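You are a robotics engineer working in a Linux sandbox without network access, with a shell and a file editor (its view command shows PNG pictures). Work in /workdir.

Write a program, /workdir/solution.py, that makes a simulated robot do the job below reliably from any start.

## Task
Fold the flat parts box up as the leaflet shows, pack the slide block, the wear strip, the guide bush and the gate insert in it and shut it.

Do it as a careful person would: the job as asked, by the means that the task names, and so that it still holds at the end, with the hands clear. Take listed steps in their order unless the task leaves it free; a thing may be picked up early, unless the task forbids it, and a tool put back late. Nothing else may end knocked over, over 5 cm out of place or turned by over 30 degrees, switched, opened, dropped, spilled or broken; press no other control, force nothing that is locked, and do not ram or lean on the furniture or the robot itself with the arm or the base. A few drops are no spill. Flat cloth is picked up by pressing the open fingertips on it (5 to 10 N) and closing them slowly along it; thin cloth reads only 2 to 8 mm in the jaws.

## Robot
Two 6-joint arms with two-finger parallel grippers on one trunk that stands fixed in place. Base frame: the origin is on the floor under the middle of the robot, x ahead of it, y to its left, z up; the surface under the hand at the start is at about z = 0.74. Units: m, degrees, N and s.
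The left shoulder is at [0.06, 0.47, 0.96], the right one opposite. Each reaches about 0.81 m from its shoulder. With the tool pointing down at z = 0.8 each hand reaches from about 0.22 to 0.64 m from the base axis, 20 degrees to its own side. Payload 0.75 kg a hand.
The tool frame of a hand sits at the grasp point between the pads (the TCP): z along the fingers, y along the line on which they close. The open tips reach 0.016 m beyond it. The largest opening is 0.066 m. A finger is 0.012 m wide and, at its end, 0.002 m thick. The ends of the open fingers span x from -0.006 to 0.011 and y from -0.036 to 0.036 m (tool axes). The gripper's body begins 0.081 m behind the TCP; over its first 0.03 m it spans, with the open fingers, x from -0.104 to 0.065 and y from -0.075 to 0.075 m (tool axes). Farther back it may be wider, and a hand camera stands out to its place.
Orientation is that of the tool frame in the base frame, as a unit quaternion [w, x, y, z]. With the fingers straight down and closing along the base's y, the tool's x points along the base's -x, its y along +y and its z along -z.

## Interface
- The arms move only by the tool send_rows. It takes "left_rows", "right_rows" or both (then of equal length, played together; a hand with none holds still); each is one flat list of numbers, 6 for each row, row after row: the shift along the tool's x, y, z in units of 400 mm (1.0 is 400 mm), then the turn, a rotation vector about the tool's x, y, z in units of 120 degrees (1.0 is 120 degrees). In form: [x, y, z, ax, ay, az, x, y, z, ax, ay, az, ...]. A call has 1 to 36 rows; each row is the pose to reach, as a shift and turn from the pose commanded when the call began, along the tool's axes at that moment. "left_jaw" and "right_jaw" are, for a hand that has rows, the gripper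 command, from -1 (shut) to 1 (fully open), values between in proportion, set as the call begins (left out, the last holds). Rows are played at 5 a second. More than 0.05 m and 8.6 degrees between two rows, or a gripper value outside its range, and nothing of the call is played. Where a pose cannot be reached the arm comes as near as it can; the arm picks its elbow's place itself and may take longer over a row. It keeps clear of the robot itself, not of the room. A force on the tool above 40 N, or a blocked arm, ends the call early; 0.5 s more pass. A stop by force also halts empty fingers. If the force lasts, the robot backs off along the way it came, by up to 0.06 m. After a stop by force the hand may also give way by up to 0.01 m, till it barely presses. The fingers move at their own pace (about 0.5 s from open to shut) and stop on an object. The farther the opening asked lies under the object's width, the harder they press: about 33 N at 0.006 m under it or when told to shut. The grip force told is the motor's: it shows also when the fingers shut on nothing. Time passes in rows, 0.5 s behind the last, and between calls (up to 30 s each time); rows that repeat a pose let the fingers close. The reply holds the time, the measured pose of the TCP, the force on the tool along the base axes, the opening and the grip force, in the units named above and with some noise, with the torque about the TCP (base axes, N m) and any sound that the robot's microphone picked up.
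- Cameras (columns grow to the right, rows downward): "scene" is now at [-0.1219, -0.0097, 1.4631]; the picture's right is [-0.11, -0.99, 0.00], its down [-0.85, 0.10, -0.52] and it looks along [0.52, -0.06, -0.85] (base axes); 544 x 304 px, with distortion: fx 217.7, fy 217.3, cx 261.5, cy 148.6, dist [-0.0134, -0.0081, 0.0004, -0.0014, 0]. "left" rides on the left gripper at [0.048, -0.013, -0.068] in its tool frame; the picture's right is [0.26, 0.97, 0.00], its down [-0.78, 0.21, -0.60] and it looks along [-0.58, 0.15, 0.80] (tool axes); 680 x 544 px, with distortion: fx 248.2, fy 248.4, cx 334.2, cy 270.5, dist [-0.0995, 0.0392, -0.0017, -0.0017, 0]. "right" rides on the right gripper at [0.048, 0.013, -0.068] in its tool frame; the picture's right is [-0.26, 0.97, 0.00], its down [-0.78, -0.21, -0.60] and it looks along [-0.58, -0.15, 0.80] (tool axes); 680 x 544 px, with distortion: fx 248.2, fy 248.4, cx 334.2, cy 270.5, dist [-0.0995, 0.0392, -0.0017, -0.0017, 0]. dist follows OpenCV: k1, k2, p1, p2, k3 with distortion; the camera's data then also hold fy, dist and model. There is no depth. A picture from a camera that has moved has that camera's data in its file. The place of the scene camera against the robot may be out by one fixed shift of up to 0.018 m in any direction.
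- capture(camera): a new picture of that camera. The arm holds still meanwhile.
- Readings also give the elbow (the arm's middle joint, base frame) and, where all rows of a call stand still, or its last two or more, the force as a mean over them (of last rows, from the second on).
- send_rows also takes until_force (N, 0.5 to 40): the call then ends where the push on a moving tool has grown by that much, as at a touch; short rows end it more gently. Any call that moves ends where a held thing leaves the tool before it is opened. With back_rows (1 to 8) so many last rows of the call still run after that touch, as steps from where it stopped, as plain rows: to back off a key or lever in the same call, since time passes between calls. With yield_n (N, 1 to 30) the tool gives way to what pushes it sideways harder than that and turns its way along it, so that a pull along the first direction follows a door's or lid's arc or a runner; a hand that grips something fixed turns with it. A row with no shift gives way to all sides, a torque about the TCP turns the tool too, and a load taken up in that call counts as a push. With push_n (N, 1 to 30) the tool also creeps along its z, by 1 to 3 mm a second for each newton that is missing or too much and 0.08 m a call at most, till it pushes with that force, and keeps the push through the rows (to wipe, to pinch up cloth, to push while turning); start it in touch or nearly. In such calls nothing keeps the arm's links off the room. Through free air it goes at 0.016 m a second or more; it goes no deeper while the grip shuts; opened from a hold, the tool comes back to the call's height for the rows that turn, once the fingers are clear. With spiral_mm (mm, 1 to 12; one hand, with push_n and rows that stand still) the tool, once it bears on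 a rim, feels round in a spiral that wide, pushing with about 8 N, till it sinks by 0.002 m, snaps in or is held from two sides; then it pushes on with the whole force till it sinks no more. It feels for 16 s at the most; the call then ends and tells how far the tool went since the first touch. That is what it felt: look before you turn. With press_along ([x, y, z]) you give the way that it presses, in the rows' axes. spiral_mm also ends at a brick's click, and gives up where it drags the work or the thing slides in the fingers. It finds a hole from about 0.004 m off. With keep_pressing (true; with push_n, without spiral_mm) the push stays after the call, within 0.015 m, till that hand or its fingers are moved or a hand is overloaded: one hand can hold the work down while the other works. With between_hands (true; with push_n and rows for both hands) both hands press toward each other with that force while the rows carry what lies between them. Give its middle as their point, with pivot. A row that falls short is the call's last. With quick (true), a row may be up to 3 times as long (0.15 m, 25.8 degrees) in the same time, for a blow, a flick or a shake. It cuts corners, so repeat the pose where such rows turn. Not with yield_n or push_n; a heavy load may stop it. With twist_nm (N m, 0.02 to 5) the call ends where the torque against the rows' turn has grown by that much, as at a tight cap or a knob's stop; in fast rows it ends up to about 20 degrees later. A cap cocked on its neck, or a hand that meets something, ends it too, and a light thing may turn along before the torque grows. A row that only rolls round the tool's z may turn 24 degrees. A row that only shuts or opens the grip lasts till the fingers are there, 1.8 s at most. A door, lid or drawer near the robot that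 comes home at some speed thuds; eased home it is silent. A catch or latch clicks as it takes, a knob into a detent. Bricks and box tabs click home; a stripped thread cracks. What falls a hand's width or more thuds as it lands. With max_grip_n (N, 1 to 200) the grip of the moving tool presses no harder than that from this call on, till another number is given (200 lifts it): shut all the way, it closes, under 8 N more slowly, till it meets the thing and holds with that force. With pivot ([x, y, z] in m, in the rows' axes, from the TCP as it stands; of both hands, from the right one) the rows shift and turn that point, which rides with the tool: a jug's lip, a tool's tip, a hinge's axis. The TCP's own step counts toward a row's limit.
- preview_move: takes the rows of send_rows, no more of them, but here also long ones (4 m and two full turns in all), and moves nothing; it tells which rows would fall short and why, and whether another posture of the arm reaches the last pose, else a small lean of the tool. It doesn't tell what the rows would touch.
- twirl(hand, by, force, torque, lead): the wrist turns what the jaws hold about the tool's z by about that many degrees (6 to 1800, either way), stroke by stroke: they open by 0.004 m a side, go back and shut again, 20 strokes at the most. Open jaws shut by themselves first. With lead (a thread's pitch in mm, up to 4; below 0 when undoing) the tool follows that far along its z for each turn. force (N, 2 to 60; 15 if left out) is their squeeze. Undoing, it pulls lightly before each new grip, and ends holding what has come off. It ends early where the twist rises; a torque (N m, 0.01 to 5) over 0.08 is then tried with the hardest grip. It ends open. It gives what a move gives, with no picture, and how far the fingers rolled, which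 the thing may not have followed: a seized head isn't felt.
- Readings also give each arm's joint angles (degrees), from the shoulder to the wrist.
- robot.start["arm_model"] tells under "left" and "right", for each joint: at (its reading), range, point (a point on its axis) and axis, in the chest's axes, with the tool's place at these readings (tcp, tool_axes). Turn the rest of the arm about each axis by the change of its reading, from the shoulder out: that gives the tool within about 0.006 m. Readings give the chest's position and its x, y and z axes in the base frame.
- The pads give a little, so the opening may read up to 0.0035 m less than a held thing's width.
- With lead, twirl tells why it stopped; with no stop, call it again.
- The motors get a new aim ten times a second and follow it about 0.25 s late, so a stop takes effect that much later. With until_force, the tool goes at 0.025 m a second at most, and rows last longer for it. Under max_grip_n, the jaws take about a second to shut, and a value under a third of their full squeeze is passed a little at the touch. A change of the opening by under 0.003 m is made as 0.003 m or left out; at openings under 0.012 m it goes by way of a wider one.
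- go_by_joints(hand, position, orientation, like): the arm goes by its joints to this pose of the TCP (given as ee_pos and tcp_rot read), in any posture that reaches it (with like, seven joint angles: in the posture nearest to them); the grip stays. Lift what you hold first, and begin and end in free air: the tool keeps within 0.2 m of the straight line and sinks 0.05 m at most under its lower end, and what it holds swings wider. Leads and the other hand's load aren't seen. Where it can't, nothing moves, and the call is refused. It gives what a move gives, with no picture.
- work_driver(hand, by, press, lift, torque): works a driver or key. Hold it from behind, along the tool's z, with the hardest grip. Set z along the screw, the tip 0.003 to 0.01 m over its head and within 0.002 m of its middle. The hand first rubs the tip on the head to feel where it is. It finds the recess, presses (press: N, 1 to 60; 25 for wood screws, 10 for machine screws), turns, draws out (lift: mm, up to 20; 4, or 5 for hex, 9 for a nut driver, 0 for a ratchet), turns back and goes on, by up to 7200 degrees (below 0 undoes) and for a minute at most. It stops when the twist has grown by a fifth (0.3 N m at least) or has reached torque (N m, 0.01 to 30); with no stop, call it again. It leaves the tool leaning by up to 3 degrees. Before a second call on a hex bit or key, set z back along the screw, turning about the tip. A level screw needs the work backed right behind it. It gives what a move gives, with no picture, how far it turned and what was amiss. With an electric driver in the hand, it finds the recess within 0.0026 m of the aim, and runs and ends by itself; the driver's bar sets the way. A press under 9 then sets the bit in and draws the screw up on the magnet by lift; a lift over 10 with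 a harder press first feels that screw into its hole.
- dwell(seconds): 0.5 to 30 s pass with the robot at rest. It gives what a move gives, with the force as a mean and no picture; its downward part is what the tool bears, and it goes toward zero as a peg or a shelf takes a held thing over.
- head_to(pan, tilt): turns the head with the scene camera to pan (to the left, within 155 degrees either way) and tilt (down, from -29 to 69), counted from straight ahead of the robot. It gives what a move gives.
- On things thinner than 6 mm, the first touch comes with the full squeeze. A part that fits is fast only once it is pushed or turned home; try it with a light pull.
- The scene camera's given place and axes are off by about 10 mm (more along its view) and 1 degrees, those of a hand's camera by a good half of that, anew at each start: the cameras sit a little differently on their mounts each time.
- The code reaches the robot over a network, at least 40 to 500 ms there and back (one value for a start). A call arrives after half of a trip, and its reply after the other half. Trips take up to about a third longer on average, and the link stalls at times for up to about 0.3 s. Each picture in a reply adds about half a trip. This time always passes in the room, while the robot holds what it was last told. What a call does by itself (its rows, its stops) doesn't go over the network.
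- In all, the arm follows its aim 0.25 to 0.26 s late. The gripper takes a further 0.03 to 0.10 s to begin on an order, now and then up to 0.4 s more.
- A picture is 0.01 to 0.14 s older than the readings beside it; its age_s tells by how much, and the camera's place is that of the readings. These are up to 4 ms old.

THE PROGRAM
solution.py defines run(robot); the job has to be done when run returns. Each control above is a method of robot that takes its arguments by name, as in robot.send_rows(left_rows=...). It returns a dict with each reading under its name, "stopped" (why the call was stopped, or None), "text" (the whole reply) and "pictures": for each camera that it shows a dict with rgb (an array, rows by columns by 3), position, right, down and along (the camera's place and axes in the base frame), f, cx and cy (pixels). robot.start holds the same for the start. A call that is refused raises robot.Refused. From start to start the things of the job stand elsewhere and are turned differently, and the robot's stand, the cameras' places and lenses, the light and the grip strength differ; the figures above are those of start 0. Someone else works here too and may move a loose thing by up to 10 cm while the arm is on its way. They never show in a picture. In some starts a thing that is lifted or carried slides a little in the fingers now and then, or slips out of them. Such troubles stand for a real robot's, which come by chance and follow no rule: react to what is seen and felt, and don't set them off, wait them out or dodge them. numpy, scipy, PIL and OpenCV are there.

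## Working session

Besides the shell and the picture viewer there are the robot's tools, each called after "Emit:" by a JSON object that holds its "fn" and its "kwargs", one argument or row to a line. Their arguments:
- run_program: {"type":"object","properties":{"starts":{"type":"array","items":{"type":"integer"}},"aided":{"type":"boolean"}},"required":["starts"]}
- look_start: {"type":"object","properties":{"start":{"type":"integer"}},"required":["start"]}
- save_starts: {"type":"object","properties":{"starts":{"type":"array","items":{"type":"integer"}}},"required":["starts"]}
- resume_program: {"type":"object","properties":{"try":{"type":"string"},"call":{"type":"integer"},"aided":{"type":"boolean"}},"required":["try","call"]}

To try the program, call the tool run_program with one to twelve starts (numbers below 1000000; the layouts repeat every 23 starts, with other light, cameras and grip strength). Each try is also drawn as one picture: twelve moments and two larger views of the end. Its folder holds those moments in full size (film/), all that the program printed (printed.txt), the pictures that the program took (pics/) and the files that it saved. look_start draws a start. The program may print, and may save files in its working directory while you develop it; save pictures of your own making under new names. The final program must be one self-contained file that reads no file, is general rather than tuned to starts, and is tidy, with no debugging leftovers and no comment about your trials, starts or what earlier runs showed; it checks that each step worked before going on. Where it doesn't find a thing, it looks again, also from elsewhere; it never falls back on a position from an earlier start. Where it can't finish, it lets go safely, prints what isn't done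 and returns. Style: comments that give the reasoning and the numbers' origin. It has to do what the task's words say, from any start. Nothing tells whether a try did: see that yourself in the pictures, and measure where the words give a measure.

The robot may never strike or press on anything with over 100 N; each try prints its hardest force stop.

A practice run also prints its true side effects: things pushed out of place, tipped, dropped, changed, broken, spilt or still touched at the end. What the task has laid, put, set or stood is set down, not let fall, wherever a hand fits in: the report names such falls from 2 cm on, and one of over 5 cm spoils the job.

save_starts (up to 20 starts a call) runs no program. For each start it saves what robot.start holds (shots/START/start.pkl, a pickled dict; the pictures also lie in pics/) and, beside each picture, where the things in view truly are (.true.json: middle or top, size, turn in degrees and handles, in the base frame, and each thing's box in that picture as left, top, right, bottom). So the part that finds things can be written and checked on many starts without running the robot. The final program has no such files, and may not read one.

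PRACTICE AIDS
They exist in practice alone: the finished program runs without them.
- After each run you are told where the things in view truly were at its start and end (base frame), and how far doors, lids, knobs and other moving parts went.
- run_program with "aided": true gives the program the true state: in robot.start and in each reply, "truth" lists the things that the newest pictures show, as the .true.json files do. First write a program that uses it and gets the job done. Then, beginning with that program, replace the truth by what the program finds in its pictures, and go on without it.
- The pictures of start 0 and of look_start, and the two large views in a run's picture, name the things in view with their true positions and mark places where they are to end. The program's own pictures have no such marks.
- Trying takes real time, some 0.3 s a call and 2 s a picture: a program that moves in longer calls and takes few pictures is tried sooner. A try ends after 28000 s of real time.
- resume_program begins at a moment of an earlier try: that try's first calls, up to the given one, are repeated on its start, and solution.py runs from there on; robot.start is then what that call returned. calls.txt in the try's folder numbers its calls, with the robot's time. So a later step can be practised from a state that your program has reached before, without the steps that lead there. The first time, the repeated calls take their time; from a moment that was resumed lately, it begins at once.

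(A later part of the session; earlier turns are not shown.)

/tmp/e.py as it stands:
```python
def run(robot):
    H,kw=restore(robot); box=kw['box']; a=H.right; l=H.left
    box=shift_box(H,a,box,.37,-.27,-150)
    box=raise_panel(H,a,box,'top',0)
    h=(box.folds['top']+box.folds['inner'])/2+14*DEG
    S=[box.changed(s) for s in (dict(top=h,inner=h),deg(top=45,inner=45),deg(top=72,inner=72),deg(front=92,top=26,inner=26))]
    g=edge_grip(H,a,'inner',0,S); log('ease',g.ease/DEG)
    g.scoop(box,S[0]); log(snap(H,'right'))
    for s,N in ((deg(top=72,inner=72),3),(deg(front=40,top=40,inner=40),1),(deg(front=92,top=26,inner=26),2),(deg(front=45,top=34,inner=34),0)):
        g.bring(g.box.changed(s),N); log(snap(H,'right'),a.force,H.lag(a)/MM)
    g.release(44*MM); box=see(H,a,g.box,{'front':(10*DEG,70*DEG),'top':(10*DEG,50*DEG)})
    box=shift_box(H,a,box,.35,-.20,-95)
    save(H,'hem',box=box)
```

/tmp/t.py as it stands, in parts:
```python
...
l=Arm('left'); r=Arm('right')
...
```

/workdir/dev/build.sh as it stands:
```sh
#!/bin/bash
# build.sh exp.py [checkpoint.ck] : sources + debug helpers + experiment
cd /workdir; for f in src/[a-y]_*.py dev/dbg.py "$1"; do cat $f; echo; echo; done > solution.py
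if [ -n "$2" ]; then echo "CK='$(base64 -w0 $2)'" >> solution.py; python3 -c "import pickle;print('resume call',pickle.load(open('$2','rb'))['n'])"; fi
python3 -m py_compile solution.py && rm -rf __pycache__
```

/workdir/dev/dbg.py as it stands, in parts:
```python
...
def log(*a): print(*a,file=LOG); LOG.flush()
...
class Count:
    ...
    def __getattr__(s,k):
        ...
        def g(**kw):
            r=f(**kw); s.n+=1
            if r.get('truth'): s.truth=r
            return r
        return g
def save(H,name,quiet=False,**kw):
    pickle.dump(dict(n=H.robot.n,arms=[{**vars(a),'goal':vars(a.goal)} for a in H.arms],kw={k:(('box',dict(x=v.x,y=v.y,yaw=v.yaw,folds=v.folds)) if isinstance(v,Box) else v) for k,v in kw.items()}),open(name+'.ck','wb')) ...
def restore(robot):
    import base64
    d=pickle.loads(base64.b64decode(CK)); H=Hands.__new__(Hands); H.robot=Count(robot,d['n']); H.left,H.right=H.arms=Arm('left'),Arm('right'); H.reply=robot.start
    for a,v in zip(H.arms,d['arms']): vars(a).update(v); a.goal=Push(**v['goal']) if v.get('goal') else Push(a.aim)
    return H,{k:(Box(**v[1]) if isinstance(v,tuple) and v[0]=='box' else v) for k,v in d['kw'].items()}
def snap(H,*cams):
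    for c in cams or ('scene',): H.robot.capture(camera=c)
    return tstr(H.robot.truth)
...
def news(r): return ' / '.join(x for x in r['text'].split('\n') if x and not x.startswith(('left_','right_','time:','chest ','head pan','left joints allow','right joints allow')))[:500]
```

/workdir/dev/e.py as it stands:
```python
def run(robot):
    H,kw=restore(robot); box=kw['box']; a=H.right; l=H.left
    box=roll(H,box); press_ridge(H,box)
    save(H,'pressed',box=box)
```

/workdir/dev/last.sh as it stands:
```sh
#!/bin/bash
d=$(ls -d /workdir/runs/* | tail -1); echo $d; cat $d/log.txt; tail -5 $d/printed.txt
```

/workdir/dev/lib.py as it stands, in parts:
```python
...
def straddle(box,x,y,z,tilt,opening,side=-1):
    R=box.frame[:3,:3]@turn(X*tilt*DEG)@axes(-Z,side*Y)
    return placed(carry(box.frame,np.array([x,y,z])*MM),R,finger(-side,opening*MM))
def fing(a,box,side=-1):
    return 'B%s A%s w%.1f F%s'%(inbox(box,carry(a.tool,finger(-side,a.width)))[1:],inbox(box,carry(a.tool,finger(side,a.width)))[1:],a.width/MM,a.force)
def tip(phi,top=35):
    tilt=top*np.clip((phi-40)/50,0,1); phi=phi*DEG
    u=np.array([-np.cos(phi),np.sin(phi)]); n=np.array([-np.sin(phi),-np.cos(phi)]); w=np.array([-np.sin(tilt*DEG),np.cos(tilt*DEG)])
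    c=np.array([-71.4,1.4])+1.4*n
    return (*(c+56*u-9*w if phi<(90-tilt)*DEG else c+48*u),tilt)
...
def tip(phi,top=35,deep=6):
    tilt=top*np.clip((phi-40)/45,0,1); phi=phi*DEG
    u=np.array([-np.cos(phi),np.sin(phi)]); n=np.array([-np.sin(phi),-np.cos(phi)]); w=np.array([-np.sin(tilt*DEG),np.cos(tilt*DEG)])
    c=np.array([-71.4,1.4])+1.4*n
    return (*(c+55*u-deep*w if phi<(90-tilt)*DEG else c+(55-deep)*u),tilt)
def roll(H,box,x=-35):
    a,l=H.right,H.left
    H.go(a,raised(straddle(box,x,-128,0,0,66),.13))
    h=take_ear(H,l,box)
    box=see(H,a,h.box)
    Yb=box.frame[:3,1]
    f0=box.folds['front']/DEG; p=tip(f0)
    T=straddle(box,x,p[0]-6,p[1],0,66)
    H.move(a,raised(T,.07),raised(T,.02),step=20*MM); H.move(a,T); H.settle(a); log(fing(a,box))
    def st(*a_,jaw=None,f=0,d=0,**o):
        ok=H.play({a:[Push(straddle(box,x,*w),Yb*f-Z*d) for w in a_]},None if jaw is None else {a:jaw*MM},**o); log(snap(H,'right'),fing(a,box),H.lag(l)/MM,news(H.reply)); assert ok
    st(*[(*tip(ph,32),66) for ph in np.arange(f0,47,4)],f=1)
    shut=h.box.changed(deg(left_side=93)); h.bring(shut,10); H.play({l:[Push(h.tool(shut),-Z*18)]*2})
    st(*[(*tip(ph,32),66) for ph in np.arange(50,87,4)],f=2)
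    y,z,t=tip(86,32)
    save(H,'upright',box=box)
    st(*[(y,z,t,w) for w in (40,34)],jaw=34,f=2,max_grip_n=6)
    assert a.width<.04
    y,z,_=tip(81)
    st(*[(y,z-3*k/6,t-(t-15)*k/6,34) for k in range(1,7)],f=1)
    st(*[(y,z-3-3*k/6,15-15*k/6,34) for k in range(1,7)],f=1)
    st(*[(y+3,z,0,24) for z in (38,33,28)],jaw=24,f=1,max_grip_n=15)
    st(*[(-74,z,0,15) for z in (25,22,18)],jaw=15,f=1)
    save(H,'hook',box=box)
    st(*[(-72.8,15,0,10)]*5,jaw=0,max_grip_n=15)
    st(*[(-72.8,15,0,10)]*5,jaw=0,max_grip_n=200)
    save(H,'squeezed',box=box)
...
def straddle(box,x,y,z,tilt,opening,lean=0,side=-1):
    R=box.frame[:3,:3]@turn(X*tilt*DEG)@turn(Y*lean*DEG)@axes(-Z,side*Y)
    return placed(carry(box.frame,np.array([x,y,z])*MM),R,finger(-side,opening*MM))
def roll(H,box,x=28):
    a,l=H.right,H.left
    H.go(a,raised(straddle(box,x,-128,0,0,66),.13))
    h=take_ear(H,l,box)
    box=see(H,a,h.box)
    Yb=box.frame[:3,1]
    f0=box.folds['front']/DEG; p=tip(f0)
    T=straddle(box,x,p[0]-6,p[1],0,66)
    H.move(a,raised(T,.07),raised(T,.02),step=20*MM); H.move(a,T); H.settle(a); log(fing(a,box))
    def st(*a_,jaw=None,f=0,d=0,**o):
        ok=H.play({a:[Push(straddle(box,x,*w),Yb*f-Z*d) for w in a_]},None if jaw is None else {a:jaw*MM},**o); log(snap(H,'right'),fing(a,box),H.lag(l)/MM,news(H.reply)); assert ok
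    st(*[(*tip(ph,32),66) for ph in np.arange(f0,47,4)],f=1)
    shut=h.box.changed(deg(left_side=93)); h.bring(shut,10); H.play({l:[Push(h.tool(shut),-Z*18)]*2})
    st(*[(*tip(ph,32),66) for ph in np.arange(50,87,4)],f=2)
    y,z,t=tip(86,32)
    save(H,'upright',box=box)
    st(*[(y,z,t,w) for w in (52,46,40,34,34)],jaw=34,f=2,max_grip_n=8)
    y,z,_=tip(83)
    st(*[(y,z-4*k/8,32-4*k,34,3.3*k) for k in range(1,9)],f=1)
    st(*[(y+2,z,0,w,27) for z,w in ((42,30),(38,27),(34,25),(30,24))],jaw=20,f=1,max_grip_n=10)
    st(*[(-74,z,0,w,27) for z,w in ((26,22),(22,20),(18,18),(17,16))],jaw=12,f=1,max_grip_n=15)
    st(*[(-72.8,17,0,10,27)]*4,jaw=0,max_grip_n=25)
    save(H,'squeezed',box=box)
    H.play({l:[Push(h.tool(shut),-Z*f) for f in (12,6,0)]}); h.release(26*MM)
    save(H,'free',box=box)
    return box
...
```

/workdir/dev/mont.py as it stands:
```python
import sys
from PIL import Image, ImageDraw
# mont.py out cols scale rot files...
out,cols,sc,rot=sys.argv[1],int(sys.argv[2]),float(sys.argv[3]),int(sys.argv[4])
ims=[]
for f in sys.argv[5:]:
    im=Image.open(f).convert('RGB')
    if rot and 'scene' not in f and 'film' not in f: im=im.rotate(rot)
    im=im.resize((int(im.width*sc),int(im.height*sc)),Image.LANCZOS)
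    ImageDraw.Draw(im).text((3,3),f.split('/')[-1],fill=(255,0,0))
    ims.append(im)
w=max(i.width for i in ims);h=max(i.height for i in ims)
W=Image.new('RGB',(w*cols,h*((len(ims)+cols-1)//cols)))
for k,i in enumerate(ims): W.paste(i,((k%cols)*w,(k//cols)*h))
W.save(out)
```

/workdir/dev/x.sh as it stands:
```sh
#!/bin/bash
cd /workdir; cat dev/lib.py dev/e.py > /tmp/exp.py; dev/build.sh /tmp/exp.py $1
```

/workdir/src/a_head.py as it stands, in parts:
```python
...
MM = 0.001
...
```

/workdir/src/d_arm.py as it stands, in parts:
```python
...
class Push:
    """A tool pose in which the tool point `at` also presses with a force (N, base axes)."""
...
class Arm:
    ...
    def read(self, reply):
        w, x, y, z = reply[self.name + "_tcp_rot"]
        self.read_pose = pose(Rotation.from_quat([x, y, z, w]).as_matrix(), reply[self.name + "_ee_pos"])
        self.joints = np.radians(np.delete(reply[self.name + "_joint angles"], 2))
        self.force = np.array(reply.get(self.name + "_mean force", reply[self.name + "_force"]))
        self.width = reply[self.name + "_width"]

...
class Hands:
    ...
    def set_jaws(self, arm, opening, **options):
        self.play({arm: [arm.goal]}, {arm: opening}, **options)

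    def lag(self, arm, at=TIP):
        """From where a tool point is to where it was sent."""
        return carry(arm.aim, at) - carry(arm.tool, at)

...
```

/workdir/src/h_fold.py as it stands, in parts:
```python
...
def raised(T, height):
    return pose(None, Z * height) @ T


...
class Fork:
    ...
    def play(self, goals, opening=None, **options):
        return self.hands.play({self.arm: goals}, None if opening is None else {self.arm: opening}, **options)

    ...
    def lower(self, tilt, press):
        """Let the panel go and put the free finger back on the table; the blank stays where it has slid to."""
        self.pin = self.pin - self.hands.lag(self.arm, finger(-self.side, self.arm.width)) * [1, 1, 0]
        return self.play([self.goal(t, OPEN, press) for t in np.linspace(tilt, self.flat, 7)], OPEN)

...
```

Emit:
{"fn": "resume_program", "kwargs": {
  "try": "052_start0",
  "call": 318,
  "aided": true
}}

```text
start 0: the program ran to its end; ended at 546 s after 52 calls; force stops 0; side effects: rb is still touched; rb front is still touched; rb inner is still touched; rb left side is still touched; picture: runs/058_start0/film.png
truly, at the start (base frame, m): flat parts box middle [0.352, -0.146, 0.741], turned -98.0 degrees; slide block middle [0.473, 0.059, 0.761], turned 160.0 degrees; flat parts box inside top [0.354, -0.146, 0.743], turned -98.0 degrees; wear strip middle [0.417, 0.172, 0.76], turned 160.0 degrees; guide bush middle [0.387, 0.091, 0.761], turned 160.0 degrees; gate insert middle [0.503, 0.14, 0.76], turned 160.0 degrees; flat parts box right side middle [0.336, -0.261, 0.741], turned to 0.0 degrees (shut 90.0, open 0.0); flat parts box back wall middle [0.448, -0.159, 0.741], turned to -0.0 degrees (shut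 90.0, open 0.0); flat parts box right back ear middle [0.431, -0.274, 0.741], turned to 0.0 degrees (shut 90.0, open 0.0); flat parts box front wall middle [0.257, -0.132, 0.741], turned to -0.0 degrees (shut 90.0, open 0.0); flat parts box right front ear middle [0.239, -0.247, 0.741], turned to -0.0 degrees (shut 90.0, open 0.0); grey kit board middle [0.449, 0.123, 0.746], turned 160.0 degrees; flat parts box wall top middle [0.23, -0.128, 0.741], turned to -0.0 degrees (shut 90.0, open 0.0); flat parts box left side middle [0.369, -0.031, 0.741], turned to 0.0 degrees (shut 90.0, open 0.0); flat parts box lid middle [0.538, -0.172, 0.741], turned to 0.0 degrees (shut 90.0, open 0.0); flat parts box right lid wing middle [0.526, -0.277, 0.741], turned to 0.0 degrees (shut 90.0, open 0.0)
truly, at the end (base frame, m): flat parts box middle [0.354, -0.175, 0.752], turned -83.0 degrees; flat parts box inside top [0.355, -0.175, 0.753], turned -83.0 degrees; wear strip middle [0.417, 0.172, 0.76], turned 160.0 degrees; guide bush middle [0.387, 0.091, 0.761], turned 160.0 degrees; gate insert middle [0.503, 0.14, 0.76], turned 160.0 degrees; flat parts box front wall middle [0.282, -0.181, 0.775], turned to 90.6 degrees (shut 90.0, open 0.0); flat parts box inner wall middle [0.289, -0.18, 0.779], turned to 123.6 degrees (shut 90.0, open 0.0); flat parts box right front ear middle [0.292, -0.242, 0.78], turned to 90.0 degrees (shut 90.0, open 0.0); flat parts box left front ear middle [0.278, -0.12, 0.768], turned to 90.0 degrees (shut 90.0, open 0.0); flat parts box wall top middle [0.284, -0.178, 0.801], turned to 51.2 degrees (shut 90.0, open 0.0); flat parts box left side middle [0.342, -0.083, 0.767], turned to 90.7 degrees (shut 90.0, open 0.0); flat parts box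 right side middle [0.363, -0.263, 0.785], turned to 91.1 degrees (shut 90.0, open 0.0); flat parts box left back ear middle [0.417, -0.101, 0.771], turned to 82.8 degrees (shut 90.0, open 0.0); flat parts box back wall middle [0.449, -0.164, 0.753], turned to -0.6 degrees (shut 90.0, open 0.0); flat parts box right back ear middle [0.455, -0.267, 0.788], turned to -33.1 degrees (shut 90.0, open 0.0); flat parts box left lid wing middle [0.531, -0.049, 0.743], turned to 0.8 degrees (shut 90.0, open 0.0)
truly, parts that move: flat parts box right side turns from 90 (shut) to 0 (open) degrees: 0 at the start, 0 to 91.1 on the way, 91.1 at the end; flat parts box back wall turns from 90 (shut) to 0 (open) degrees: -0 at the start, -1.9 to 0.3 on the way, -0.6 at the end; flat parts box right back ear turns from 90 (shut) to 0 (open) degrees: 0 at the start, -33.4 to 0 on the way, -33.1 at the end; flat parts box front wall turns from 90 (shut) to 0 (open) degrees: -0 at the start, -0 to 90.7 on the way, 90.6 at the end; flat parts box right front ear turns from 90 (shut) to 0 (open) degrees: -0 at the start, -0 to 92 on the way, 90 at the end; flat parts box wall top turns from 90 (shut) to 0 (open) degrees: -0 at the start, -0 to 51.2 on the way, 51.2 at the end; flat parts box left side turns from 90 (shut) to 0 (open) degrees: 0 at the start, 0 to 92.1 on the way, 90.7 at the end; flat parts box lid turns from 90 (shut) to 0 (open) degrees: 0 at the start, -0.8 to 0 on the way, -0.8 at the end
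```

```bash
cd /workdir; dev/last.sh | cut -c1-250 | head -70
```

```text
/workdir/runs/058_start0
left ease 7.516922849748064 [ 54.4  63.   44.3  18.8  43.6 -35.2]
   grip width 1.8 [-5.1  6.4  5.5] [-0.9 -1.6 -1.2]
seen [352.7 -173.7 y-85.6] RS=78 LS=82 FW=20 WT=5 IW=71 RBE=-38 LBE=83 RFE=83 LFE=83 fit 0.89 | true [360 -174 742 y-86 t1] LBE=85 LS=80 IW=72 RFE=83 WT=6 FW=19 LFE=83
  ck 331
B[-130.3   12. ] A[-64.2  11.7] w66.1 F[0.8 0.7 2.1]
[362 -175 743 y-85 t1] LBE=86 IW=72 FW=40 RFE=83 LS=81 LFE=83 RS=74 B[-112.    31.6] A[-46.   34.4] w66.1 F[ 3.2  4.6 -4.4] [ 1.2 -2.7  0.6] 
[363 -173 742 y-84 t0] LBE=87 IW=72 WT=6 FW=83 RFE=88 LS=92 LFE=89 RS=82 B[-74.8  51.9] A[-18.8  87. ] w66.1 F[-1.1 -0.6  2.3] [ 0.9 -6.3  1. ] 
CHECKPOINT upright 342 t=511
[363 -173 741 y-84 t0] LBE=87 IW=76 WT=3 FW=75 RFE=86 LS=92 LFE=89 RS=82 B[-80.4  48. ] A[-38.7  75. ] w49.7 F[-3.5  0.5 10.5] [ 0.9 -6.4  1. ] 
[364 -173 741 y-84 t0] LBE=87 IW=104 WT=8 FW=74 RFE=90 LS=92 LFE=89 RS=85 B[-82.4  47.4] A[-34.8  48.6] w47.6 F[-5.2 -2.5  5.9] [ 0.9 -6.6  1. ] 
[364 -173 741 y-84 t0] LBE=87 IW=116 WT=8 FW=77 RFE=89 LS=92 RS=90 LFE=89 B[-77.7  34.7] A[-33.7  36.3] w44.1 F[4.7 3.1 8.4] [ 0.9 -6.6  1. ] 
[364 -173 741 y-84 t0] LBE=87 IW=122 WT=4 FW=81 RFE=92 LS=92 RS=91 LFE=89 B[-73.4  28.3] A[-32.2  30.2] w41.3 F[-0.8 -1.8 23.1] [ 0.9 -6.6  1. ] 
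[363 -173 741 y-84 t0] LBE=87 IW=124 WT=3 FW=82 RFE=89 LS=92 RS=91 LFE=89 B[-72.4  27. ] A[-32.5  29. ] w39.9 F[8.8 5.  8.1] [ 1.2 -6.3  0.9] 
CHECKPOINT squeezed 352 t=522
CHECKPOINT free 355 t=527
ridge y -71.37134912835658
[356 -181 757 y-87 t7] IW=138 FW=91 RFE=90 WT=17 LFE=90 LS=91 RS=91 LBE=83 BW=-2 RBE=-33 [ 0.3 -0.4  0.2]
CHECKPOINT above 358 t=533
6 [355 -178 757 y-84 t8] IW=135 FW=91 RFE=90 LFE=90 WT=27 LS=91 RS=91 LBE=83 BW=-2 RBE=-33 [-0.4  3.6  3.4] [-2.2 -7.  11. ] 0.021 
12 [355 -177 752 y-84 t6] FW=91 IW=126 RFE=90 LFE=90 WT=46 LS=91 RS=91 LBE=83 RBE=-33 [ 2.4 -1.8  7.3] [ -4.3 -10.7  14.4] 0.0136 
17 [354 -176 751 y-84 t6] FW=91 IW=125 RFE=90 LFE=90 WT=50 LS=91 RS=91 LBE=83 RBE=-33 [ 4.9 -7.1 12.1] [ -3.9 -11.   14.3] 0.0123 
22 [354 -175 752 y-83 t6] FW=91 IW=124 RFE=90 LFE=90 WT=51 LS=91 RS=91 LBE=83 RBE=-33 [ 3.5 -5.  17. ] [ -3.  -12.   14.3] 0.0119 
CHECKPOINT pressed 370 t=545
```

```bash
cd /workdir; python3 - <<'E'
s=open('dev/lib.py').read()
i=s.rindex("def roll(")
r=s[i:]
r=r.replace("np.arange(50,87,4)],f=2)","np.arange(50,91,4)],f=3)").replace("y,z,t=tip(86,32)","y,z,t=tip(90,32)")
r=r.replace("    st(*[(y,z,t,w) for w in (52,46,40,34,34)],jaw=34,f=2,max_grip_n=8)\n","    for w in (55,44,34): H.play({a:[Push(straddle(box,x,y,z,t,w),Yb*3)]},{a:w*MM},max_grip_n=200)\n    log(snap(H,'right'),fing(a,box))\n").replace("y,z,_=tip(83)","y,z,_=tip(86)")
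open('dev/lib.py','w').write(s[:i]+r)
E
dev/x.sh runs/052_start0/stand.ck
```

```text
resume call 318
```

Emit:
{"fn": "resume_program", "kwargs": {
  "try": "052_start0",
  "call": 318,
  "aided": true
}}

```text
start 0: the program ran to its end; ended at 547 s after 54 calls; force stops 0; side effects: rb front is still touched; rb roll is still touched; rb inner is still touched; picture: runs/059_start0/film.png
truly, at the start (base frame, m): flat parts box middle [0.352, -0.146, 0.741], turned -98.0 degrees; slide block middle [0.473, 0.059, 0.761], turned 160.0 degrees; flat parts box inside top [0.354, -0.146, 0.743], turned -98.0 degrees; wear strip middle [0.417, 0.172, 0.76], turned 160.0 degrees; guide bush middle [0.387, 0.091, 0.761], turned 160.0 degrees; gate insert middle [0.503, 0.14, 0.76], turned 160.0 degrees; flat parts box right side middle [0.336, -0.261, 0.741], turned to 0.0 degrees (shut 90.0, open 0.0); flat parts box back wall middle [0.448, -0.159, 0.741], turned to -0.0 degrees (shut 90.0, open 0.0); flat parts box right back ear middle [0.431, -0.274, 0.741], turned to 0.0 degrees (shut 90.0, open 0.0); flat parts box front wall middle [0.257, -0.132, 0.741], turned to -0.0 degrees (shut 90.0, open 0.0); flat parts box right front ear middle [0.239, -0.247, 0.741], turned to -0.0 degrees (shut 90.0, open 0.0); grey kit board middle [0.449, 0.123, 0.746], turned 160.0 degrees; flat parts box wall top middle [0.23, -0.128, 0.741], turned to -0.0 degrees (shut 90.0, open 0.0); flat parts box left side middle [0.369, -0.031, 0.741], turned to 0.0 degrees (shut 90.0, open 0.0); flat parts box lid middle [0.538, -0.172, 0.741], turned to 0.0 degrees (shut 90.0, open 0.0); flat parts box right lid wing middle [0.526, -0.277, 0.741],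 turned to 0.0 degrees (shut 90.0, open 0.0)
truly, at the end (base frame, m): flat parts box middle [0.363, -0.177, 0.743], turned -85.0 degrees; flat parts box inside top [0.365, -0.176, 0.745], turned -85.0 degrees; wear strip middle [0.417, 0.172, 0.76], turned 160.0 degrees; guide bush middle [0.387, 0.091, 0.761], turned 160.0 degrees; flat parts box inner wall middle [0.297, -0.182, 0.77], turned to 117.8 degrees (shut 90.0, open 0.0); flat parts box front wall middle [0.291, -0.183, 0.766], turned to 90.4 degrees (shut 90.0, open 0.0); flat parts box wall top middle [0.294, -0.183, 0.792], turned to 61.8 degrees (shut 90.0, open 0.0); flat parts box right front ear middle [0.3, -0.245, 0.767], turned to 89.9 degrees (shut 90.0, open 0.0); flat parts box left side middle [0.354, -0.086, 0.768], turned to 91.8 degrees (shut 90.0, open 0.0); flat parts box right side middle [0.37, -0.269, 0.768], turned to 88.1 degrees (shut 90.0, open 0.0); flat parts box left back ear middle [0.428, -0.107, 0.768], turned to 83.0 degrees (shut 90.0, open 0.0); flat parts box back wall middle [0.459, -0.168, 0.745], turned to -0.8 degrees (shut 90.0, open 0.0); flat parts box right back ear middle [0.463, -0.276, 0.769], turned to -33.3 degrees (shut 90.0, open 0.0); flat parts box lid middle [0.549, -0.16, 0.746], turned to -0.0 degrees (shut 90.0, open 0.0); flat parts box left lid wing middle [0.543, -0.055, 0.746], turned to 0.8 degrees (shut 90.0, open 0.0); flat parts box right lid wing middle [0.562, -0.265, 0.746], turned to 0.3 degrees (shut 90.0, open 0.0)
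truly, parts that move: flat parts box right side turns from 90 (shut) to 0 (open) degrees: 0 at the start, 0 to 88.2 on the way, 88.1 at the end; flat parts box back wall turns from 90 (shut) to 0 (open) degrees: -0 at the start, -0.8 to 0.3 on the way, -0.8 at the end; flat parts box right back ear turns from 90 (shut) to 0 (open) degrees: 0 at the start, -33.4 to 0 on the way, -33.3 at the end; flat parts box front wall turns from 90 (shut) to 0 (open) degrees: -0 at the start, -0 to 90.6 on the way, 90.4 at the end; flat parts box right front ear turns from 90 (shut) to 0 (open) degrees: -0 at the start, -0 to 90 on the way, 89.9 at the end; flat parts box wall top turns from 90 (shut) to 0 (open) degrees: -0 at the start, -0 to 61.8 on the way, 61.8 at the end; flat parts box left side turns from 90 (shut) to 0 (open) degrees: 0 at the start, 0 to 92.1 on the way, 91.8 at the end; flat parts box lid turns from 90 (shut) to 0 (open) degrees: 0 at the start, -0.1 to 0 on the way, -0 at the end
```

```bash
cd /workdir; dev/last.sh | cut -c1-250 | head -70
```

```text
/workdir/runs/059_start0
left ease 7.516922849748064 [ 54.4  63.   44.3  18.8  43.6 -35.2]
   grip width 1.8 [-5.4  6.8  5.4] [-0.7 -2.  -0.5]
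seen [352.7 -173.8 y-85.8] RS=78 LS=81 FW=20 WT=5 IW=71 RBE=-38 LBE=83 RFE=83 LFE=83 fit 0.90 | true [360 -175 742 y-86 t1] LBE=85 LS=80 IW=72 RFE=83 WT=6 FW=19 LFE=83
  ck 331
B[-129.3   12.4] A[-63.2  12.7] w66.1 F[-4.  -5.7  1.5]
[362 -175 743 y-86 t1] LBE=86 IW=72 FW=41 RFE=83 LS=81 LFE=83 RS=75 B[-111.8   32.1] A[-45.7  35.1] w66.1 F[ 2.9  5.5 -4.8] [ 1.1 -3.2  1.1] 
[364 -175 741 y-84 t0] LBE=87 IW=72 WT=6 FW=88 RFE=89 LS=92 LFE=90 RS=81 B[-69.7  50.5] A[-14.  86.] w66.1 F[-5.4 -6.4  3.3] [ 0.6 -5.4  1.6] 
CHECKPOINT upright 341 t=510
[367 -176 741 y-83 t0] LBE=88 WT=6 IW=72 FW=86 RFE=89 LS=92 LFE=90 RS=82 B[-67.1  50.4] A[-38.2  68.8] w34.3 F[-0.1  0.6  4.6]
[367 -176 741 y-83 t0] LBE=88 WT=9 IW=108 FW=83 RFE=89 LS=92 LFE=90 RS=85 B[-71.7  48.9] A[-37.4  49.5] w34.3 F[-4.9 -3.2  6.6] [ 0.  -6.6  1.8] 
[367 -175 741 y-83 t0] LBE=88 WT=15 IW=132 FW=90 RFE=90 LS=92 LFE=90 RS=87 B[-64.6  33.9] A[-42.2  34.3] w22.4 F[4.9 2.3 8.3] [ 0.1 -6.7  1.8] 
[367 -175 741 y-83 t0] LBE=88 IW=127 WT=39 FW=90 RFE=90 LS=92 LFE=90 RS=88 B[-64.1  26.4] A[-48.   26.9] w16.1 F[-1.6 -5.7 21.8] [ 0.  -6.7  1.9] 
[366 -175 741 y-83 t0] LBE=88 IW=122 FW=91 WT=57 RFE=90 LS=92 LFE=90 RS=88 B[-64.8  21.7] A[-56.4  22. ] w8.4 F[8.  2.9 3.2] [ 0.5 -6.5  1.7] 
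CHECKPOINT squeezed 353 t=524
CHECKPOINT free 356 t=529
ridge y -61.975504273058206
[364 -177 742 y-84 t1] IW=120 FW=90 WT=60 RFE=90 LFE=90 LS=92 RS=88 LBE=83 RBE=-33 [ 0.5  0.3 -0. ]
CHECKPOINT above 360 t=536
6 [364 -177 742 y-85 t1] IW=120 FW=90 WT=60 RFE=90 LFE=90 LS=92 RS=88 LBE=83 RBE=-33 [-1.   3.2 10.9] [ 0.9 -1.9  1.6] 0.008 
12 [364 -177 742 y-85 t1] IW=119 FW=90 WT=60 RFE=90 LFE=90 LS=92 RS=88 LBE=83 RBE=-33 [-2.1  2.9 14.9] [ 0.9 -1.9  1.3] 0.008 
17 [363 -177 743 y-85 t1] IW=119 FW=90 WT=61 RFE=90 LFE=90 LS=92 RS=88 LBE=83 RBE=-33 [-0.3 -0.7 19.1] [ 1.1 -1.9  1.1] 0.008 
22 [363 -177 743 y-85 t1] IW=118 FW=90 WT=62 RFE=90 LFE=90 LS=92 RS=88 LBE=83 RBE=-33 [ 0.4 -3.6 24.1] [ 1.8 -2.7  0.8] 0.008 
CHECKPOINT pressed 372 t=546
```

```bash
cd /workdir; cat > dev/e.py <<'E'
def run(robot):
    H,kw=restore(robot); box=kw['box']; a=H.right; l=H.left
    T=raised(l.aim,-.008)
    def pr(f,dz=0):
        H.play({l:[Push(raised(T,-(f*.1+dz)*MM),-Z*f)]*3}); log(f,snap(H,'left'),l.force,H.lag(l)/MM,a.width,H.reply['right_grasp_force'],news(H.reply))
    pr(10)
    H.set_jaws(a,13*MM,max_grip_n=200); pr(12); pr(18,1); pr(24,2); pr(28,2)
    H.set_jaws(a,0,max_grip_n=10); pr(26,2)
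    save(H,'pressed',box=box)
E
dev/x.sh runs/059_start0/above.ck
```

```text
resume call 360
```

Emit:
{"fn": "resume_program", "kwargs": {
  "try": "059_start0",
  "call": 360,
  "aided": true
}}

```text
start 0: the program ran to its end; ended at 550 s after 14 calls; force stops 0; side effects: rb front is still touched; rb roll is still touched; rb inner is still touched; picture: runs/060_start0/film.png
truly, at the start (base frame, m): flat parts box middle [0.352, -0.146, 0.741], turned -98.0 degrees; slide block middle [0.473, 0.059, 0.761], turned 160.0 degrees; flat parts box inside top [0.354, -0.146, 0.743], turned -98.0 degrees; wear strip middle [0.417, 0.172, 0.76], turned 160.0 degrees; guide bush middle [0.387, 0.091, 0.761], turned 160.0 degrees; gate insert middle [0.503, 0.14, 0.76], turned 160.0 degrees; flat parts box right side middle [0.336, -0.261, 0.741], turned to 0.0 degrees (shut 90.0, open 0.0); flat parts box back wall middle [0.448, -0.159, 0.741], turned to -0.0 degrees (shut 90.0, open 0.0); flat parts box right back ear middle [0.431, -0.274, 0.741], turned to 0.0 degrees (shut 90.0, open 0.0); flat parts box front wall middle [0.257, -0.132, 0.741], turned to -0.0 degrees (shut 90.0, open 0.0); flat parts box right front ear middle [0.239, -0.247, 0.741], turned to -0.0 degrees (shut 90.0, open 0.0); grey kit board middle [0.449, 0.123, 0.746], turned 160.0 degrees; flat parts box wall top middle [0.23, -0.128, 0.741], turned to -0.0 degrees (shut 90.0, open 0.0); flat parts box left side middle [0.369, -0.031, 0.741], turned to 0.0 degrees (shut 90.0, open 0.0); flat parts box lid middle [0.538, -0.172, 0.741], turned to 0.0 degrees (shut 90.0, open 0.0); flat parts box right lid wing middle [0.526, -0.277, 0.741], turned to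 0.0 degrees (shut 90.0, open 0.0)
truly, at the end (base frame, m): flat parts box middle [0.362, -0.177, 0.742], turned -86.0 degrees; flat parts box inside top [0.363, -0.176, 0.743], turned -86.0 degrees; wear strip middle [0.417, 0.172, 0.76], turned 160.0 degrees; guide bush middle [0.387, 0.091, 0.761], turned 160.0 degrees; flat parts box inner wall middle [0.299, -0.181, 0.769], turned to 102.2 degrees (shut 90.0, open 0.0); flat parts box front wall middle [0.29, -0.182, 0.766], turned to 89.3 degrees (shut 90.0, open 0.0); flat parts box wall top middle [0.293, -0.182, 0.792], turned to 71.4 degrees (shut 90.0, open 0.0); flat parts box right front ear middle [0.298, -0.244, 0.767], turned to 89.6 degrees (shut 90.0, open 0.0); flat parts box left front ear middle [0.289, -0.119, 0.767], turned to 89.6 degrees (shut 90.0, open 0.0); flat parts box left side middle [0.355, -0.085, 0.767], turned to 88.3 degrees (shut 90.0, open 0.0); flat parts box right side middle [0.368, -0.268, 0.767], turned to 88.3 degrees (shut 90.0, open 0.0); flat parts box left back ear middle [0.428, -0.106, 0.768], turned to 83.0 degrees (shut 90.0, open 0.0); flat parts box back wall middle [0.458, -0.169, 0.742], turned to -0.7 degrees (shut 90.0, open 0.0); flat parts box right back ear middle [0.461, -0.277, 0.767], turned to -33.2 degrees (shut 90.0, open 0.0); flat parts box lid middle [0.548, -0.162, 0.742], turned to 0.0 degrees (shut 90.0, open 0.0); flat parts box left lid wing middle [0.544, -0.057, 0.742], turned to 0.8 degrees (shut 90.0, open 0.0)
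truly, parts that move: flat parts box right side turns from 90 (shut) to 0 (open) degrees: 0 at the start, 0 to 88.3 on the way, 88.3 at the end; flat parts box back wall turns from 90 (shut) to 0 (open) degrees: -0 at the start, -0.9 to 0.3 on the way, -0.7 at the end; flat parts box right back ear turns from 90 (shut) to 0 (open) degrees: 0 at the start, -33.4 to 0 on the way, -33.2 at the end; flat parts box front wall turns from 90 (shut) to 0 (open) degrees: -0 at the start, -0 to 90.6 on the way, 89.3 at the end; flat parts box right front ear turns from 90 (shut) to 0 (open) degrees: -0 at the start, -0 to 90 on the way, 89.6 at the end; flat parts box wall top turns from 90 (shut) to 0 (open) degrees: -0 at the start, -0 to 71.4 on the way, 71.4 at the end; flat parts box left side turns from 90 (shut) to 0 (open) degrees: 0 at the start, 0 to 92.1 on the way, 88.3 at the end; flat parts box lid turns from 90 (shut) to 0 (open) degrees: 0 at the start, -0.2 to 0 on the way, 0 at the end
```

```bash
cd /workdir; dev/last.sh | cut -c1-250 | head -70; d=$(ls -d runs/* | tail -1); python3 dev/mont.py /tmp/m.png 2 1 0 $(ls $d/pics/*left.png | tail -5 | sed -n '1p;4p')
```

```text
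/workdir/runs/060_start0
10 [364 -177 742 y-85 t1] IW=119 FW=90 WT=60 RFE=90 LFE=90 LS=92 RS=88 LBE=83 RBE=-33 [ 0.7 -0.5 12.6] [ 1.1 -2.8  1.5] 0.008 25.5 
12 [363 -178 742 y-85 t0] IW=112 FW=90 WT=61 RFE=90 LFE=90 LS=88 RS=88 LBE=83 RBE=-33 [-1.5  3.1 16.4] [ 1.1 -2.8  1.5] 0.0133 0.4 
18 [362 -177 742 y-85 t1] IW=104 FW=90 WT=69 RFE=90 LFE=90 LS=88 RS=88 LBE=83 RBE=-33 [ 1.1 -3.4 19.5] [ 1.7 -3.4  0.7] 0.0129 1.4 
24 [362 -177 742 y-86 t0] IW=102 FW=89 WT=71 RFE=90 LFE=90 LS=88 RS=88 LBE=83 RBE=-33 [ 0.6 -3.6 27. ] [ 1.8 -3.6 -0.4] 0.0129 0.9 
28 [362 -177 742 y-86 t0] IW=102 FW=89 WT=71 RFE=90 LFE=90 LS=88 RS=88 LBE=83 RBE=-33 [ 1.2 -5.4 31.9] [ 1.8 -3.9 -0.7] 0.0129 1.4 
26 [362 -177 742 y-86 t0] IW=102 FW=89 WT=71 RFE=90 LFE=90 LS=88 RS=88 LBE=83 RBE=-33 [  4.  -10.6  30. ] [ 2.1 -4.2 -0.7] 0.0123 7.6 
CHECKPOINT pressed 374 t=550
```

View /tmp/m.png

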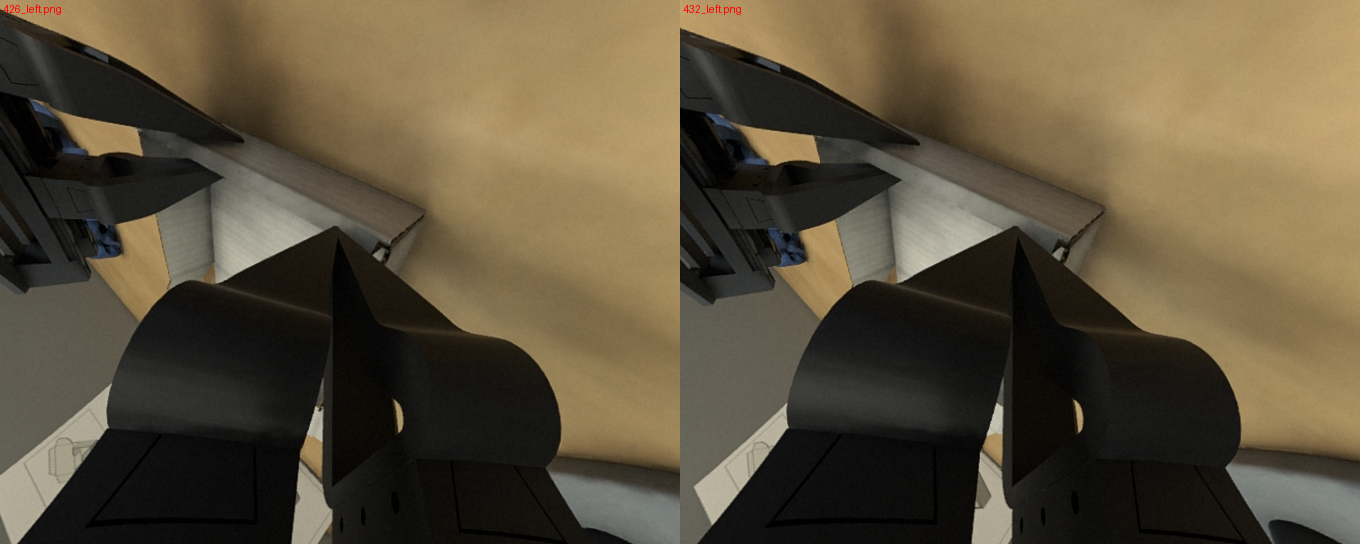

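```bash
cd /workdir; python3 - <<'E'
s=open('dev/dbg.py').read()
s=s.replace("            if r.get('truth'): s.truth=r\n","            if r.get('truth'): s.truth=r\n            for x in r.get('text','').split('\\n'):\n                if any(k in x.lower() for k in ('click','sound','heard','thud','crack')): log('   SOUND',s.n,x[:200])\n")
open('dev/dbg.py','w').write(s)
E
cat > dev/e.py <<'E'
def run(robot):
    H,kw=restore(robot); box=kw['box']; a=H.right; l=H.left
    T=raised(l.aim,.003)
    def pr(f,dz=0):
        H.play({l:[Push(raised(T,-(dz)*MM),-Z*f)]*3}); log(f,snap(H,'left'),l.force,H.lag(l)/MM,a.width,H.reply['right_grasp_force'],news(H.reply))
    H.set_jaws(a,0,max_grip_n=20); pr(24,2); pr(16); pr(10); pr(18,1); pr(26,2)
    H.set_jaws(a,0,max_grip_n=200); pr(26,2)
    H.set_jaws(a,0,max_grip_n=3); pr(26,2)
    H.set_jaws(a,12.2*MM,max_grip_n=200); pr(26,2)
    H.set_jaws(a,0,max_grip_n=200); pr(26,2)
    save(H,'pressed',box=box)
E
dev/x.sh runs/060_start0/pressed.ck
```

```text
resume call 374
```

Emit:
{"fn": "resume_program", "kwargs": {
  "try": "060_start0",
  "call": 374,
  "aided": true
}}

```text
start 0: the program ran to its end; ended at 573 s after 23 calls; force stops 0; side effects: rb front is still touched; rb roll is still touched; rb inner is still touched; picture: runs/061_start0/film.png
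truly, at the start (base frame, m): flat parts box middle [0.352, -0.146, 0.741], turned -98.0 degrees; slide block middle [0.473, 0.059, 0.761], turned 160.0 degrees; flat parts box inside top [0.354, -0.146, 0.743], turned -98.0 degrees; wear strip middle [0.417, 0.172, 0.76], turned 160.0 degrees; guide bush middle [0.387, 0.091, 0.761], turned 160.0 degrees; gate insert middle [0.503, 0.14, 0.76], turned 160.0 degrees; flat parts box right side middle [0.336, -0.261, 0.741], turned to 0.0 degrees (shut 90.0, open 0.0); flat parts box back wall middle [0.448, -0.159, 0.741], turned to -0.0 degrees (shut 90.0, open 0.0); flat parts box right back ear middle [0.431, -0.274, 0.741], turned to 0.0 degrees (shut 90.0, open 0.0); flat parts box front wall middle [0.257, -0.132, 0.741], turned to -0.0 degrees (shut 90.0, open 0.0); flat parts box right front ear middle [0.239, -0.247, 0.741], turned to -0.0 degrees (shut 90.0, open 0.0); grey kit board middle [0.449, 0.123, 0.746], turned 160.0 degrees; flat parts box wall top middle [0.23, -0.128, 0.741], turned to -0.0 degrees (shut 90.0, open 0.0); flat parts box left side middle [0.369, -0.031, 0.741], turned to 0.0 degrees (shut 90.0, open 0.0); flat parts box lid middle [0.538, -0.172, 0.741], turned to 0.0 degrees (shut 90.0, open 0.0); flat parts box right lid wing middle [0.526, -0.277, 0.741], turned to 0.0 degrees (shut 90.0, open 0.0)
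truly, at the end (base frame, m): flat parts box middle [0.362, -0.173, 0.742], turned -85.0 degrees; flat parts box inside top [0.364, -0.173, 0.744], turned -85.0 degrees; wear strip middle [0.417, 0.172, 0.76], turned 160.0 degrees; guide bush middle [0.387, 0.091, 0.761], turned 160.0 degrees; flat parts box inner wall middle [0.297, -0.179, 0.767], turned to 96.2 degrees (shut 90.0, open 0.0); flat parts box front wall middle [0.291, -0.179, 0.766], turned to 89.6 degrees (shut 90.0, open 0.0); flat parts box wall top middle [0.294, -0.179, 0.791], turned to 84.3 degrees (shut 90.0, open 0.0); flat parts box right front ear middle [0.3, -0.242, 0.767], turned to 89.6 degrees (shut 90.0, open 0.0); flat parts box left front ear middle [0.288, -0.117, 0.766], turned to 89.6 degrees (shut 90.0, open 0.0); flat parts box left side middle [0.353, -0.081, 0.767], turned to 88.9 degrees (shut 90.0, open 0.0); flat parts box right side middle [0.371, -0.264, 0.767], turned to 88.9 degrees (shut 90.0, open 0.0); flat parts box left back ear middle [0.427, -0.102, 0.768], turned to 82.9 degrees (shut 90.0, open 0.0); flat parts box back wall middle [0.458, -0.164, 0.743], turned to -1.0 degrees (shut 90.0, open 0.0); flat parts box right back ear middle [0.463, -0.27, 0.768], turned to -32.9 degrees (shut 90.0, open 0.0); flat parts box left lid wing middle [0.542, -0.05, 0.742], turned to 0.7 degrees (shut 90.0, open 0.0); flat parts box lid middle [0.549, -0.155, 0.742], turned to -0.2 degrees (shut 90.0, open 0.0)
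truly, parts that move: flat parts box right side turns from 90 (shut) to 0 (open) degrees: 0 at the start, 0 to 88.9 on the way, 88.9 at the end; flat parts box back wall turns from 90 (shut) to 0 (open) degrees: -0 at the start, -1.2 to -0 on the way, -1 at the end; flat parts box right back ear turns from 90 (shut) to 0 (open) degrees: 0 at the start, -33.3 to 0 on the way, -32.9 at the end; flat parts box front wall turns from 90 (shut) to 0 (open) degrees: -0 at the start, -0 to 90.5 on the way, 89.6 at the end; flat parts box right front ear turns from 90 (shut) to 0 (open) degrees: -0 at the start, -0 to 90 on the way, 89.6 at the end; flat parts box wall top turns from 90 (shut) to 0 (open) degrees: -0 at the start, -0 to 84.3 on the way, 84.3 at the end; flat parts box left side turns from 90 (shut) to 0 (open) degrees: 0 at the start, 0 to 91.8 on the way, 88.9 at the end; flat parts box lid turns from 90 (shut) to 0 (open) degrees: 0 at the start, -0.3 to 0.1 on the way, -0.2 at the end
```

```bash
cd /workdir; dev/last.sh | cut -c1-250 | head -70
```

```text
/workdir/runs/061_start0
24 [362 -176 742 y-85 t1] IW=108 FW=90 WT=70 RFE=90 LFE=90 LS=88 RS=88 LBE=83 RBE=-33 [ 1.9 -8.  25.1] [ 2.3 -4.8  0.3] 0.0098 17.8 
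16 [362 -175 742 y-85 t1] IW=110 FW=90 WT=70 RFE=90 LFE=90 LS=88 RS=88 LBE=83 RBE=-33 [ 3.  -6.8 15.6] [ 2.1 -5.2  1.7] 0.0084 19.0 
10 [362 -175 742 y-85 t1] IW=110 FW=90 WT=70 RFE=90 LFE=90 LS=88 RS=88 LBE=83 RBE=-33 [ 0.6 -0.7  8.9] [ 2.  -5.3  1.3] 0.0084 19.5 
18 [362 -175 742 y-85 t1] IW=110 FW=90 WT=70 RFE=90 LFE=90 LS=88 RS=88 LBE=83 RBE=-33 [-0.5  0.  18.4] [ 1.9 -5.3  0.9] 0.0084 19.6 
26 [362 -175 743 y-85 t1] IW=110 FW=90 WT=70 RFE=90 LFE=90 LS=88 RS=88 LBE=83 RBE=-33 [ 4.4 -9.9 27.3] [ 2.2 -4.9  0.5] 0.0084 19.1 
26 [362 -175 743 y-85 t1] IW=109 FW=90 WT=71 RFE=90 LFE=90 LS=88 RS=88 LBE=83 RBE=-33 [ 4.2 -9.6 27.6] [ 2.4 -5.1  0.5] 0.008 32.6 
   SOUND 389 heard: click, click
26 [362 -174 743 y-85 t1] IW=100 FW=90 WT=80 RFE=90 LFE=90 LS=89 RS=89 LBE=83 RBE=-33 [ 3.4 -8.1 27.7] [ 2.3 -6.1  1.4] 0.0091 4.5 
26 [362 -174 742 y-85 t1] IW=97 FW=90 WT=84 RFE=90 LFE=90 LS=89 RS=89 LBE=83 RBE=-33 [ 3.3 -7.3 26.2] [ 2.3 -6.6  1.8] 0.0123 0.3 
26 [362 -173 742 y-85 t1] IW=96 FW=90 WT=84 RFE=90 LFE=90 LS=89 RS=89 LBE=83 RBE=-33 [ 2.8 -6.2 28. ] [ 2.2 -6.8  1.7] 0.0084 32.8 
CHECKPOINT pressed 397 t=572
```

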